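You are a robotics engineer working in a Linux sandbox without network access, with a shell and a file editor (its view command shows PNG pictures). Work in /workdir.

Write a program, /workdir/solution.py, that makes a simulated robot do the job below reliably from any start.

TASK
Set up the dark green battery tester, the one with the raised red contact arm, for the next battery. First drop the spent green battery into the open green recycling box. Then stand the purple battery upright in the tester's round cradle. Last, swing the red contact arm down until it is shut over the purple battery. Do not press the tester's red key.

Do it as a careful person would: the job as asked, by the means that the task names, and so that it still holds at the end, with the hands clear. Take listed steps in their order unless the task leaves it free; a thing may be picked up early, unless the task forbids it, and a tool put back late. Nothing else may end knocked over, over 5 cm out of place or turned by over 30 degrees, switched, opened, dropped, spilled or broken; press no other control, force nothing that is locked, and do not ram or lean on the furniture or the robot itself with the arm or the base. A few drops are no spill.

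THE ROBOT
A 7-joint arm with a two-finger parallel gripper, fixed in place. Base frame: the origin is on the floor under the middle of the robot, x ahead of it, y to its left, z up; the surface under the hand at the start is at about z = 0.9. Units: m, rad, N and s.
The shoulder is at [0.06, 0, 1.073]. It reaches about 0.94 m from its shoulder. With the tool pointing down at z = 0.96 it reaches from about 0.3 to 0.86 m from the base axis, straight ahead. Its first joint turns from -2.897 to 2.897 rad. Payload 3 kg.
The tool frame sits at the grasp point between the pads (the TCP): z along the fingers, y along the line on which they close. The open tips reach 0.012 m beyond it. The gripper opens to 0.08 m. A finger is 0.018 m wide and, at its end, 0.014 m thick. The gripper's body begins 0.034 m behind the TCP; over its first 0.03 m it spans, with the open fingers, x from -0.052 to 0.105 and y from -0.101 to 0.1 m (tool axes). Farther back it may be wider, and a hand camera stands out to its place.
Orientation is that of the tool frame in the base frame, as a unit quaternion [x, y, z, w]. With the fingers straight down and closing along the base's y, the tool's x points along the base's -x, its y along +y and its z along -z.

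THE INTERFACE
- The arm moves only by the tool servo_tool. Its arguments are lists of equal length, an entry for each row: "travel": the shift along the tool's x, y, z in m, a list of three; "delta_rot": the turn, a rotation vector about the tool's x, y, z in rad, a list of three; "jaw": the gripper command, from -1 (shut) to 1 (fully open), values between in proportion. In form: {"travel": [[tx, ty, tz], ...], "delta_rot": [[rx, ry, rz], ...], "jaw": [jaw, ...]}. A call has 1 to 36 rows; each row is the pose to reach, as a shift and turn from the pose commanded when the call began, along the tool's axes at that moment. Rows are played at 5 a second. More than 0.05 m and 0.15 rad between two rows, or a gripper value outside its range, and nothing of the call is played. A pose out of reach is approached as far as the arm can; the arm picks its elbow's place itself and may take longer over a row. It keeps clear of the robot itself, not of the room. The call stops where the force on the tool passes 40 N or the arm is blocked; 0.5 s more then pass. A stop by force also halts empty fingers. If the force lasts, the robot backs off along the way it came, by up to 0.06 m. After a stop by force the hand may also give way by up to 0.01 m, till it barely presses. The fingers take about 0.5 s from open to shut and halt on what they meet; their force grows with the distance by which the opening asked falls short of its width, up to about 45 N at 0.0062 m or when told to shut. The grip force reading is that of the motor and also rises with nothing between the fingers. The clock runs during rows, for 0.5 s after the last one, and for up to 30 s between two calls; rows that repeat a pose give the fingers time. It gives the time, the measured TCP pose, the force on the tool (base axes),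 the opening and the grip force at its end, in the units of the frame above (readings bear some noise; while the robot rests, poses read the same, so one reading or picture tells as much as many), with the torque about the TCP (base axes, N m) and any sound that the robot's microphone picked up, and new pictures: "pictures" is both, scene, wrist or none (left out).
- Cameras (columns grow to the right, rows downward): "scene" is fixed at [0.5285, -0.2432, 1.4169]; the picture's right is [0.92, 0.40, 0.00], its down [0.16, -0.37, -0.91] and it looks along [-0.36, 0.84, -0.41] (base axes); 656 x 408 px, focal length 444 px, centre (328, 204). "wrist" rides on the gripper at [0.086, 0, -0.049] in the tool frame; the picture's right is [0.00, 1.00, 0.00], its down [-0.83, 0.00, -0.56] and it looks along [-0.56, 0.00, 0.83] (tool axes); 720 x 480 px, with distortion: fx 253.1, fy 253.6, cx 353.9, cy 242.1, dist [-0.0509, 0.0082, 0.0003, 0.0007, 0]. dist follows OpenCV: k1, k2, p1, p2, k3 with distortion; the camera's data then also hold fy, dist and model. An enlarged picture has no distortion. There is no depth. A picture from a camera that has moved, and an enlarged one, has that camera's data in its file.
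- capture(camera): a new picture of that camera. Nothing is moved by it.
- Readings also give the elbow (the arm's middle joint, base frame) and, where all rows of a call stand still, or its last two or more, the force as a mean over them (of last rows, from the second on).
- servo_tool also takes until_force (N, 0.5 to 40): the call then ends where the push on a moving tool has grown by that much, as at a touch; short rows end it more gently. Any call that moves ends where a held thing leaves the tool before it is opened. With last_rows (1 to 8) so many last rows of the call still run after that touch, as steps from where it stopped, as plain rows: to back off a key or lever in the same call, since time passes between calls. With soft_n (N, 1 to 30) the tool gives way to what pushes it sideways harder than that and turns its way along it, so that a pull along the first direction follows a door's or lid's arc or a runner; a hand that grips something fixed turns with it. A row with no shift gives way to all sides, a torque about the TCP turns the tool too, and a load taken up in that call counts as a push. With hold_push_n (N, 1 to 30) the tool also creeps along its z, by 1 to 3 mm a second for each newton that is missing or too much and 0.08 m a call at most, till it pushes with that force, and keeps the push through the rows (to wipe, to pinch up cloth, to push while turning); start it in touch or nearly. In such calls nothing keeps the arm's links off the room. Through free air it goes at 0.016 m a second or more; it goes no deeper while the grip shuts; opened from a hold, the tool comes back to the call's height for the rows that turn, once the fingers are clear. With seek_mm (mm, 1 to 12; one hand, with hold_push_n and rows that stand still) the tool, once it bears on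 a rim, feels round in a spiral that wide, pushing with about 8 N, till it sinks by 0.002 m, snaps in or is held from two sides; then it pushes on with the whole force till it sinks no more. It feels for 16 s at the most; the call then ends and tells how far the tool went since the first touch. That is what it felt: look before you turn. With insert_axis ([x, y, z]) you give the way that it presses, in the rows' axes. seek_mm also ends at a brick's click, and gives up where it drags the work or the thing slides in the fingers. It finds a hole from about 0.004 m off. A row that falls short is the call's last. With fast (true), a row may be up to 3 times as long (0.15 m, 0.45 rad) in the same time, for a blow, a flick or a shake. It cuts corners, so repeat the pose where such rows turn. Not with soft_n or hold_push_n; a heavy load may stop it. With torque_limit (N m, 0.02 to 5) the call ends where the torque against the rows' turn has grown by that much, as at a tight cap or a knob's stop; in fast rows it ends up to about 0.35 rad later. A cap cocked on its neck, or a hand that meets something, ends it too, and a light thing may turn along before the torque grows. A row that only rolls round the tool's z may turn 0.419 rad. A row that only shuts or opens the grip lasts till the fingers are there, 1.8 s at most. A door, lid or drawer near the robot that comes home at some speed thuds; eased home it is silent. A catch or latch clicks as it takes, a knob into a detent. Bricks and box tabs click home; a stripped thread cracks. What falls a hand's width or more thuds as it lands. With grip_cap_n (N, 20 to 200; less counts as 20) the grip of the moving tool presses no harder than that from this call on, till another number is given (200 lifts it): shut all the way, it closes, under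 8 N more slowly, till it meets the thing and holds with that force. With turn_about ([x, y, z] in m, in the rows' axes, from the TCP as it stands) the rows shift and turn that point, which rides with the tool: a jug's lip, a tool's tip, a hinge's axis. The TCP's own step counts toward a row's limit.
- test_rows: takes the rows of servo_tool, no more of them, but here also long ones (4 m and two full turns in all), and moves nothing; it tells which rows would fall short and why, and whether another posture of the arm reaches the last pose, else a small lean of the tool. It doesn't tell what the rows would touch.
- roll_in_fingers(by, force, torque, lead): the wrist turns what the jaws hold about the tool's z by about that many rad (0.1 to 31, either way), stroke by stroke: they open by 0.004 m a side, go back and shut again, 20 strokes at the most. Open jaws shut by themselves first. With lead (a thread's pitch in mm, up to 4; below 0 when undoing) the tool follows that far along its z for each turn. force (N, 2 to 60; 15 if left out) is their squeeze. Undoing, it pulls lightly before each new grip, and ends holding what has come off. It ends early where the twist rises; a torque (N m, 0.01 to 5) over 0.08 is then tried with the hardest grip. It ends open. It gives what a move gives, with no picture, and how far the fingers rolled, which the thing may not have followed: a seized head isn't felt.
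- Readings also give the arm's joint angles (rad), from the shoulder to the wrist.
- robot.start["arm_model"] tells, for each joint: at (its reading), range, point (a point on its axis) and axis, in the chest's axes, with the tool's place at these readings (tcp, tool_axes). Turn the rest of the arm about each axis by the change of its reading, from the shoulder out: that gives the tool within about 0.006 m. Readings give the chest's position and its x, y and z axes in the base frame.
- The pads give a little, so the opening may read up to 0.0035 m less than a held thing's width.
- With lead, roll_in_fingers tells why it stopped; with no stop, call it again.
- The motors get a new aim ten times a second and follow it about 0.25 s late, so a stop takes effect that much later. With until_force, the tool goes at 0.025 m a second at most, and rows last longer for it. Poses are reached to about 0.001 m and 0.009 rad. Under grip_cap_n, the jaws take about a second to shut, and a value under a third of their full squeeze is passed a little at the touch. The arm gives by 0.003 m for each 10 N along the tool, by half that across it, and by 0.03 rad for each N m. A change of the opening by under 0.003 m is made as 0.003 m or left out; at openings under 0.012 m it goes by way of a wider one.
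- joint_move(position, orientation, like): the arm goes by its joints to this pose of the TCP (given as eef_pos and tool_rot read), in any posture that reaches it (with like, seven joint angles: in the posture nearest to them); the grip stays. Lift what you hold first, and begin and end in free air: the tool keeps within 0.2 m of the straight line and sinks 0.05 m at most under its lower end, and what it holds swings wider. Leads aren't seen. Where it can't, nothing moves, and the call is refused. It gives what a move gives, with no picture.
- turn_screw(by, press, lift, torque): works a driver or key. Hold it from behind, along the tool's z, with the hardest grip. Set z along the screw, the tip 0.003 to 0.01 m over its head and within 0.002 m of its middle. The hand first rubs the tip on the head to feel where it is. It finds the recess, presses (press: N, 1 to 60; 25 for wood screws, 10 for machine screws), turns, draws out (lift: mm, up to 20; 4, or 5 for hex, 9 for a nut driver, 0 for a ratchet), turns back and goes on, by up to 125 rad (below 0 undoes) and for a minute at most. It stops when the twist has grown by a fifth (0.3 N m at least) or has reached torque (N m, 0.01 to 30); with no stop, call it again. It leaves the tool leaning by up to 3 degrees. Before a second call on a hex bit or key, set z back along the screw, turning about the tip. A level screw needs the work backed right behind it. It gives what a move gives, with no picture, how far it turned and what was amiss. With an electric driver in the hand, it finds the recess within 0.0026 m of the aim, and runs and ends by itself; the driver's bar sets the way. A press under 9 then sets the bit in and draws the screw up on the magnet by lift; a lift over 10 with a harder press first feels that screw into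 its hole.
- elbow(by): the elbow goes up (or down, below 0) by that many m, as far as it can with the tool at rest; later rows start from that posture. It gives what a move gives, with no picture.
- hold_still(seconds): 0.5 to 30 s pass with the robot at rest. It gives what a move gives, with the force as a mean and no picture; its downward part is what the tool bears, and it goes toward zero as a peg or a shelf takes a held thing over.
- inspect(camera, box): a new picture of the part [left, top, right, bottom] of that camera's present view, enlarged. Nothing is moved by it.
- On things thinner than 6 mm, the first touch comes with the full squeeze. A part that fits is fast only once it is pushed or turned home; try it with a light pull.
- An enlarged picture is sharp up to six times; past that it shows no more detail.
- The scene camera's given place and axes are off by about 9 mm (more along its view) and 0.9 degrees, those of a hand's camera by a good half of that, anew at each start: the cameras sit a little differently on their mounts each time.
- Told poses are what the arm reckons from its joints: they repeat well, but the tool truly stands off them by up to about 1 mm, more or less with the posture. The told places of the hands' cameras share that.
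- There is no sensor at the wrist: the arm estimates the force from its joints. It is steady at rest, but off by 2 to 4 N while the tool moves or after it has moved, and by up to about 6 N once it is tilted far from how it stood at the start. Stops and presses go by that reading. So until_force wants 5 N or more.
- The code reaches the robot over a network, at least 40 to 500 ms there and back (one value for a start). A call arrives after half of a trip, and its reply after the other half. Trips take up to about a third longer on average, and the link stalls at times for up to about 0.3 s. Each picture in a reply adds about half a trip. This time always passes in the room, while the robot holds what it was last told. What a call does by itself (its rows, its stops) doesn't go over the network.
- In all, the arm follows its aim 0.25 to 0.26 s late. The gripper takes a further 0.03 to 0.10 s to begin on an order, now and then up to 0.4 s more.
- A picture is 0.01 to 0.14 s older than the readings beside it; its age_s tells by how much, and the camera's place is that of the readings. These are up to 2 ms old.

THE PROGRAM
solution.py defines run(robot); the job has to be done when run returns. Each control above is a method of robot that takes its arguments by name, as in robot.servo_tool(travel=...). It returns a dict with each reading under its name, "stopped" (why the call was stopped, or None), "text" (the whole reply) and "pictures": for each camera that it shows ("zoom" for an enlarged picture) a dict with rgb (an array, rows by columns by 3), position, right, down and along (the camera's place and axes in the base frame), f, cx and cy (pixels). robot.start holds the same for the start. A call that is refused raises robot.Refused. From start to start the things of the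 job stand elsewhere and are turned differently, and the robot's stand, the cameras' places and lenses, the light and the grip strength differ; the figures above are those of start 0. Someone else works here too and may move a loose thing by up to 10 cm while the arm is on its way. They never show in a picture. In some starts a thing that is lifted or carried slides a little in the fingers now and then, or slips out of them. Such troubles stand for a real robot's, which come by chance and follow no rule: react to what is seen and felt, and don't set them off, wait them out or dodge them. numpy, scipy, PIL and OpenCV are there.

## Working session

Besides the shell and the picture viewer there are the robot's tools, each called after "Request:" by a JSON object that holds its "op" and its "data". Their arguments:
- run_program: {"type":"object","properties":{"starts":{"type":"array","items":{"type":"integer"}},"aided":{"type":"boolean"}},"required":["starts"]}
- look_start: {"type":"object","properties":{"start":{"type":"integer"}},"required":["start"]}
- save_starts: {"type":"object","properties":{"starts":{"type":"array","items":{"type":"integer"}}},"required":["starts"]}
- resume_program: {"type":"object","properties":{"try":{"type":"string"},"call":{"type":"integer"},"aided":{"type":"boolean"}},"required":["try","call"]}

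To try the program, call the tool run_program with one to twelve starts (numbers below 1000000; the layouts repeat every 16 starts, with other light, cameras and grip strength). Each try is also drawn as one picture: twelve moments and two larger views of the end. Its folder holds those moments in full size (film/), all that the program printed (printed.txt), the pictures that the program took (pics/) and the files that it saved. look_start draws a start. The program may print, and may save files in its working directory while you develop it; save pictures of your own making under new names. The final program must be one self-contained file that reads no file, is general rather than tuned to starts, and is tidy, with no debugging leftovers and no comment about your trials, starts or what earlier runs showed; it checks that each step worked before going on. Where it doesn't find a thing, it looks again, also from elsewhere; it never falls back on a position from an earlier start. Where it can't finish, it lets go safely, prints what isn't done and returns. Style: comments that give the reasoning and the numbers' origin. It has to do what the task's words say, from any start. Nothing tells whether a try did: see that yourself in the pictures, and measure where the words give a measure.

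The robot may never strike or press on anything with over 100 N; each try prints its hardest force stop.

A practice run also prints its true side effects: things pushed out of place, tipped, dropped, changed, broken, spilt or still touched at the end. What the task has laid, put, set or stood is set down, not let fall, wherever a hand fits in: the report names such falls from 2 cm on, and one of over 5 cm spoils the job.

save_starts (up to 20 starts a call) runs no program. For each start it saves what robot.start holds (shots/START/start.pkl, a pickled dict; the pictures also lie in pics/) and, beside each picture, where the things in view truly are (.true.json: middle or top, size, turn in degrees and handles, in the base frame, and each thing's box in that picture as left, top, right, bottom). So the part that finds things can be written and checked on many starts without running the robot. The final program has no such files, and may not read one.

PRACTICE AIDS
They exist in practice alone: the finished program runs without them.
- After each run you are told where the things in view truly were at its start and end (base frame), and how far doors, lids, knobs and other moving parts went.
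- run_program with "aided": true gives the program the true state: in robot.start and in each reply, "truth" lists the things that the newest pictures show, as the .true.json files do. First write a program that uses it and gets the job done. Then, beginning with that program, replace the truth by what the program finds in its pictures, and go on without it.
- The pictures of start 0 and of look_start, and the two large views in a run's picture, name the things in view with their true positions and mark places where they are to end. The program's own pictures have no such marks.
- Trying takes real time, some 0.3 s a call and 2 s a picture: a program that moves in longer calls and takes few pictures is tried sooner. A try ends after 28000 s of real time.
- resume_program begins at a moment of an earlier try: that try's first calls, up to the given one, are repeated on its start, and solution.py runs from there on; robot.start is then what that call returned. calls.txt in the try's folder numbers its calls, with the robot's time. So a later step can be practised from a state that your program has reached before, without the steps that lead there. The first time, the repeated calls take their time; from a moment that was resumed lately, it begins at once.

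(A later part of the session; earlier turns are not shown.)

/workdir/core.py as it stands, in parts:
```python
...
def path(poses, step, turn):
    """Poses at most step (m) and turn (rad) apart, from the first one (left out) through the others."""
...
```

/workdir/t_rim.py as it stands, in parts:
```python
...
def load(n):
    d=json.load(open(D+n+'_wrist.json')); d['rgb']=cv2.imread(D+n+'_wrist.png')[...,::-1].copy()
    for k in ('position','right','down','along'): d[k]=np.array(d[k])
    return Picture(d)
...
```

View /workdir/runs/070_start7005/film.png

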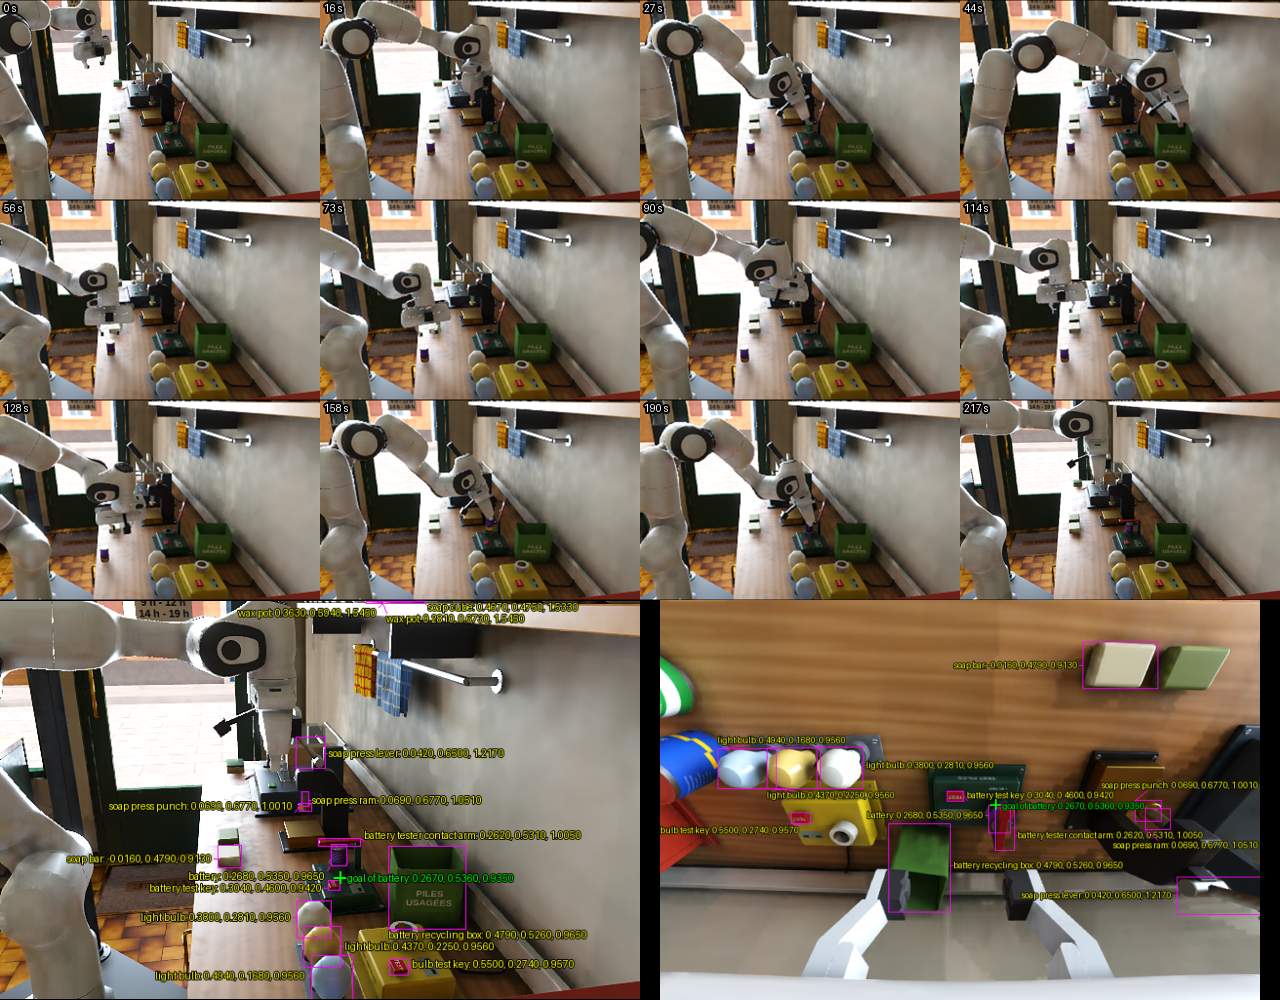

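```bash
cd /workdir && ls runs/070_start7005 runs/070_start7005/film; ls runs/070_start7005/pics | grep png | tr '\n' ' '; echo; cut -c1-170 runs/070_start7005/calls.txt | head -200; cat pics.py
```

```text
runs/070_start7005:
calls.txt
film
film.png
pics
printed.txt
solution.py

runs/070_start7005/film:
00_0s.png
01_16s.png
02_27s.png
03_44s.png
04_56s.png
05_73s.png
06_90s.png
07_114s.png
08_128s.png
09_158s.png
10_190s.png
11_217s.png
000_scene.png 000_wrist.png 005_wrist.png 008_wrist.png 012_wrist.png 016_wrist.png 019_wrist.png 023_wrist.png 024_wrist.png 030_wrist.png 039_wrist.png 047_wrist.png 054_wrist.png 061_wrist.png 093_wrist.png 125_wrist.png 137_wrist.png 142_wrist.png 147_wrist.png 165_wrist.png 170_wrist.png 173_wrist.png 175_wrist.png 178_wrist.png 180_wrist.png 182_wrist.png 184_wrist.png 187_wrist.png 190_wrist.png 205_wrist.png 
1 0.9 s servo_tool
2 2.2 s test_rows
3 5.2 s servo_tool
4 5.4 s capture
5 5.7 s test_rows
6 6.6 s servo_tool
7 6.8 s capture
8 8.3 s test_rows
9 10.6 s servo_tool
10 10.8 s capture
11 12.3 s test_rows
12 15.7 s servo_tool
13 15.9 s capture
14 17.6 s test_rows
15 19.9 s servo_tool
16 20.1 s capture
17 21.8 s test_rows
18 23.1 s servo_tool
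19 23.3 s capture
20 23.7 s capture
21 24.8 s test_rows
22 25.9 s servo_tool
23 26.1 s test_rows
24 27.0 s servo_tool
25 27.3 s capture
26 30.5 s servo_tool
27 32.1 s servo_tool
28 33.8 s servo_tool
29 34.0 s test_rows
30 35.9 s test_rows
31 39.2 s servo_tool
32 39.4 s capture
33 42.4 s servo_tool
34 43.5 s servo_tool
35 44.5 s servo_tool
36 44.9 s test_rows
37 46.5 s test_rows
38 47.7 s servo_tool
39 47.9 s capture
40 48.9 s test_rows
41 49.8 s servo_tool
42 51.8 s test_rows
43 56.4 s servo_tool
44 56.5 s capture
45 57.5 s test_rows
46 58.4 s servo_tool
47 59.4 s elbow
48 61.1 s test_rows
49 62.4 s servo_tool
50 62.6 s capture
51 63.6 s test_rows
52 63.8 s test_rows
53 64.0 s test_rows
54 64.2 s test_rows
55 64.4 s test_rows
56 64.6 s test_rows
57 64.8 s test_rows
58 65.0 s test_rows
59 65.2 s test_rows
60 65.4 s test_rows
61 65.6 s test_rows
62 65.8 s test_rows
63 66.0 s test_rows
64 66.2 s test_rows
65 66.6 s test_rows
66 66.8 s test_rows
67 67.0 s test_rows
68 67.2 s test_rows
69 67.4 s test_rows
70 67.6 s test_rows
71 67.8 s test_rows
72 68.0 s test_rows
73 68.2 s test_rows
74 68.4 s test_rows
75 68.6 s test_rows
76 68.8 s test_rows
77 69.0 s test_rows
78 69.2 s test_rows
79 69.4 s test_rows
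80 69.6 s test_rows
81 69.8 s capture
82 70.8 s test_rows
83 71.0 s test_rows
84 71.2 s test_rows
85 71.4 s test_rows
86 71.6 s test_rows
87 71.8 s test_rows
88 72.0 s test_rows
89 72.2 s test_rows
90 72.4 s test_rows
91 72.6 s test_rows
92 72.8 s test_rows
93 73.0 s test_rows
94 73.2 s test_rows
95 73.4 s test_rows
96 73.6 s test_rows
97 73.8 s test_rows
98 74.0 s test_rows
99 74.2 s test_rows
100 74.4 s test_rows
101 74.6 s test_rows
102 74.8 s test_rows
103 75.0 s test_rows
104 75.2 s test_rows
105 75.4 s test_rows
106 75.6 s test_rows
107 75.8 s test_rows
108 76.0 s test_rows
109 76.2 s test_rows
110 76.4 s test_rows
111 76.6 s test_rows
112 76.8 s capture
113 77.4 s test_rows
114 78.8 s elbow
115 81.0 s test_rows
116 81.2 s test_rows
117 81.4 s test_rows
118 81.6 s test_rows
119 89.7 s servo_tool
120 95.2 s servo_tool
121 95.4 s capture
122 95.9 s test_rows
123 97.8 s test_rows
124 105.5 s servo_tool
125 105.7 s capture
126 106.2 s test_rows
127 107.6 s test_rows
128 114.0 s servo_tool
129 114.2 s capture
130 116.8 s test_rows
131 117.7 s servo_tool
132 120.2 s test_rows
133 120.3 s test_rows
134 128.3 s servo_tool
135 133.2 s servo_tool
136 136.1 s servo_tool
137 137.7 s servo_tool
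138 139.0 s servo_tool
139 139.2 s test_rows
140 141.6 s test_rows
141 149.5 s servo_tool
142 150.6 s servo_tool
143 150.8 s capture
144 151.4 s test_rows
145 152.8 s elbow
146 154.1 s test_rows
147 156.2 s servo_tool
148 156.5 s capture
149 158.4 s servo_tool
150 158.6 s capture
151 160.8 s servo_tool
152 161.0 s capture
153 178.5 s servo_tool
154 178.7 s capture
155 180.1 s servo_tool
156 180.3 s capture
157 182.0 s servo_tool
158 182.2 s capture
159 183.9 s servo_tool
160 184.1 s capture
161 190.3 s servo_tool
162 190.7 s capture
163 191.9 s servo_tool
164 193.5 s servo_tool
165 193.7 s capture
166 195.1 s servo_tool
167 196.1 s test_rows
168 197.6 s servo_tool
169 199.5 s servo_tool
170 201.4 s servo_tool
171 202.3 s servo_tool
172 207.1 s servo_tool
173 208.8 s servo_tool
174 210.7 s servo_tool
175 211.6 s servo_tool
176 212.8 s test_rows
177 213.9 s servo_tool
178 214.1 s capture
179 215.4 s test_rows
180 217.1 s servo_tool
import sys,pickle,cv2,numpy as np
# pics.py cols width run:idx,idx ...
cols,w=int(sys.argv[1]),int(sys.argv[2]); ims=[]
for a in sys.argv[3:]:
    run,idx=a.split(':'); L=pickle.load(open(f'runs/{run}/log.pkl','rb'))
    for k in idx.split(','):
        e=L[int(k)]; im=cv2.resize(e['pic']['rgb'][...,::-1],(w,w*2//3),interpolation=cv2.INTER_AREA)
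        cv2.putText(im,f"{run[4:]}:{k}",(3,14),0,.45,(0,255,255)); ims.append(im)
while len(ims)%cols: ims.append(ims[0]*0)
cv2.imwrite('v/a.png',np.vstack([np.hstack(ims[k:k+cols]) for k in range(0,len(ims),cols)]))
```

```bash
cd /workdir && cat > endcheck.py <<'E'
import sys,glob,json,cv2,numpy as np,os
# endcheck.py NNN: for each try, the last wrist picture taken over the box before the purple step, and the last look at the cradle
run=sys.argv[1]; rows=[]; ims=[]
for d in sorted(glob.glob(f'runs/{run}_start*')):
    ps=sorted(glob.glob(d+'/pics/*_wrist.png'))
    # picture with most box-green near the centre-bottom = look into the box
    best=None
    for p in ps:
        im=cv2.imread(p); h=cv2.cvtColor(im,cv2.COLOR_BGR2HSV)
        m=((h[...,0]>39)&(h[...,0]<61)&(h[...,1]>100)).sum()
        j=json.load(open(p[:-4]+'.json')) if os.path.exists(p[:-4]+'.json') else {}
        best=(best or [])+[(m,p)]
    top=sorted(best)[-2:]
    p=max(t[1] for t in top)
    for q,g in ((p,0.55),(ps[-2],0.75)):
        im=cv2.imread(q); im=(255*(im/255.)**g).astype(np.uint8)
        im=cv2.resize(im[20:420,110:610],(300,240),interpolation=cv2.INTER_AREA)
        cv2.putText(im,d[-4:]+':'+os.path.basename(q)[:3],(3,14),0,.5,(0,255,255)); ims.append(im)
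while len(ims)%6: ims.append(ims[0]*0)
cv2.imwrite('v/a.png',np.vstack([np.hstack(ims[k:k+6]) for k in range(0,len(ims),6)]))
E
python3 endcheck.py 070; for d in runs/070_*; do echo $d $(grep -c capture $d/calls.txt) $(grep -c servo $d/calls.txt) $(grep -c test_rows $d/calls.txt); done
```

```text
runs/070_start7000 18 39 21
runs/070_start7001 20 42 22
runs/070_start7002 20 41 22
runs/070_start7003 18 41 23
runs/070_start7004 20 44 24
runs/070_start7005 28 54 95
runs/070_start7006 18 41 23
runs/070_start7007 22 51 27
runs/070_start7008 27 64 37
runs/070_start7009 18 40 21
runs/070_start7010 20 50 25
runs/070_start7011 19 40 22
```

View /workdir/v/a.png

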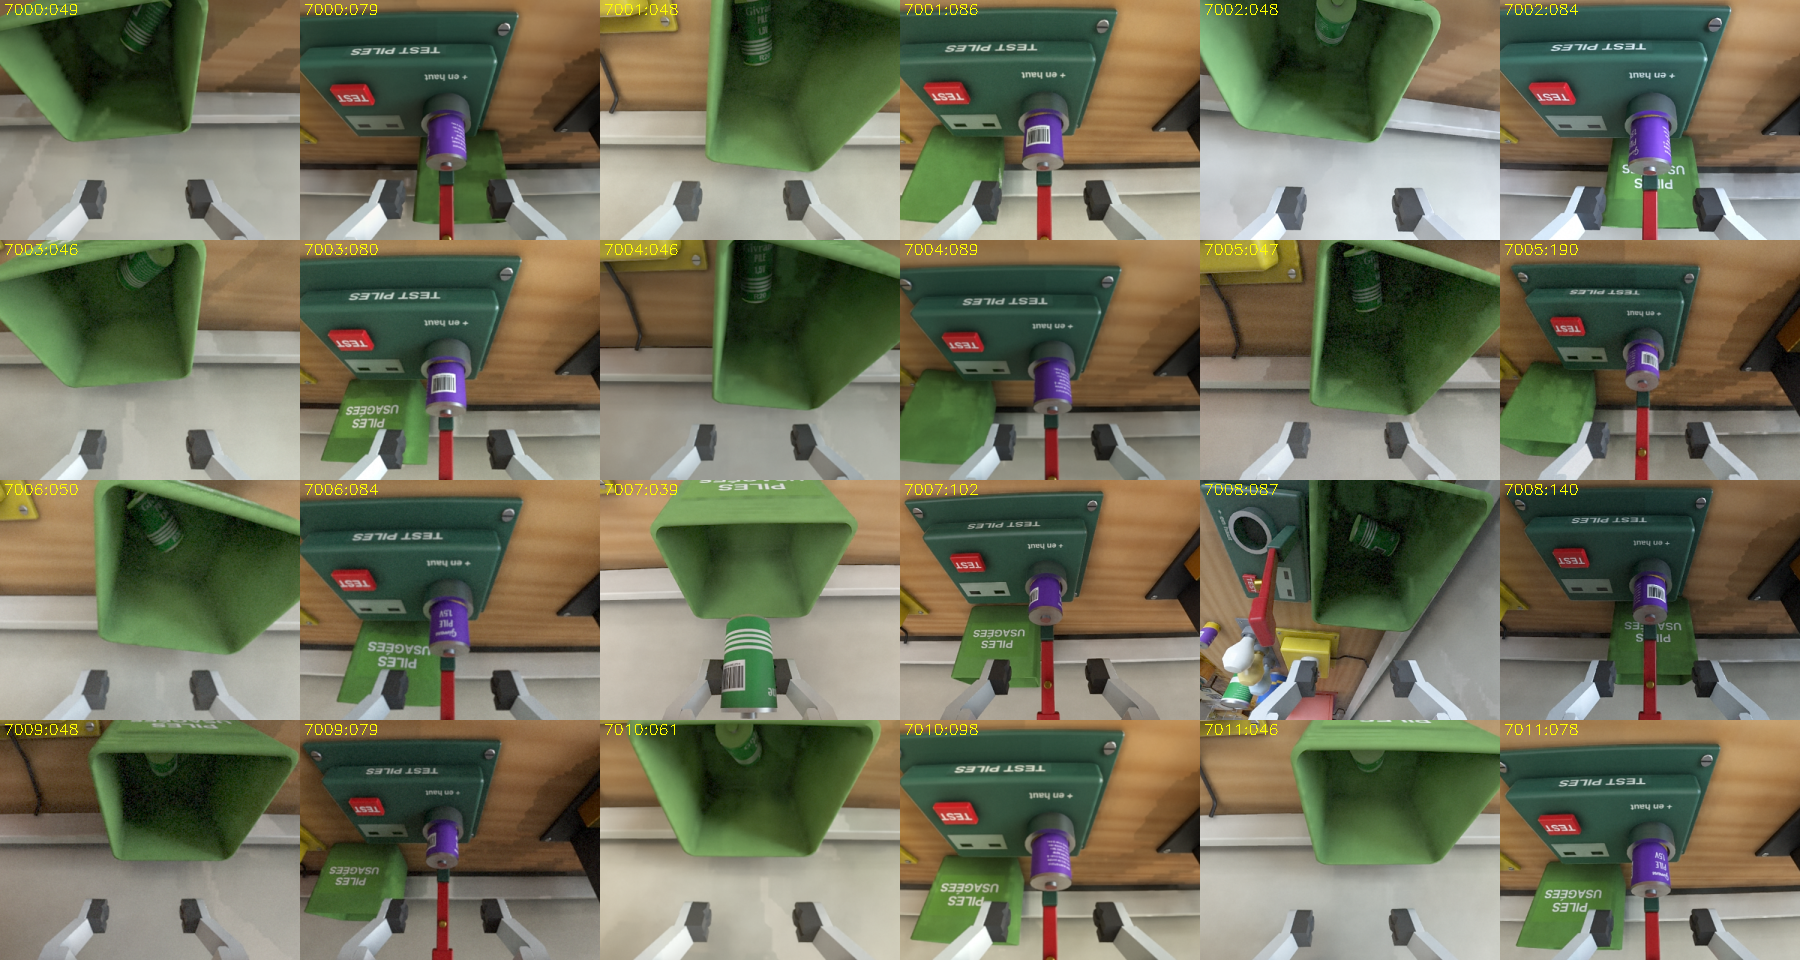

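```bash
cd /workdir && cat > seq.py <<'E'
import sys,glob,cv2,numpy as np,os
# seq.py out cols width dir[:skip] ...
out,cols,w=sys.argv[1],int(sys.argv[2]),int(sys.argv[3]); ims=[]
for a in sys.argv[4:]:
    d,skip=(a.split(':')+['7'])[:2]
    for q in sorted(glob.glob(f'runs/{d}/pics/*_wrist.png'))[int(skip):]:
        im=cv2.imread(q); im=(255*(im/255.)**.7).astype(np.uint8)
        im=cv2.resize(im,(w,w*2//3),interpolation=cv2.INTER_AREA)
        cv2.putText(im,d[-4:]+':'+os.path.basename(q)[:3],(3,14),0,.5,(0,255,255)); ims.append(im)
    while len(ims)%cols: ims.append(ims[0]*0)
cv2.imwrite(out,np.vstack([np.hstack(ims[k:k+cols]) for k in range(0,len(ims),cols)]))
E
mv seq.py picseq.py; python3 picseq.py v/a.png 7 260 070_start7007:8 070_start7010:8; python3 picseq.py v/b.png 7 260 070_start7008:8 070_start7005:8
```

```text
(no output)
```

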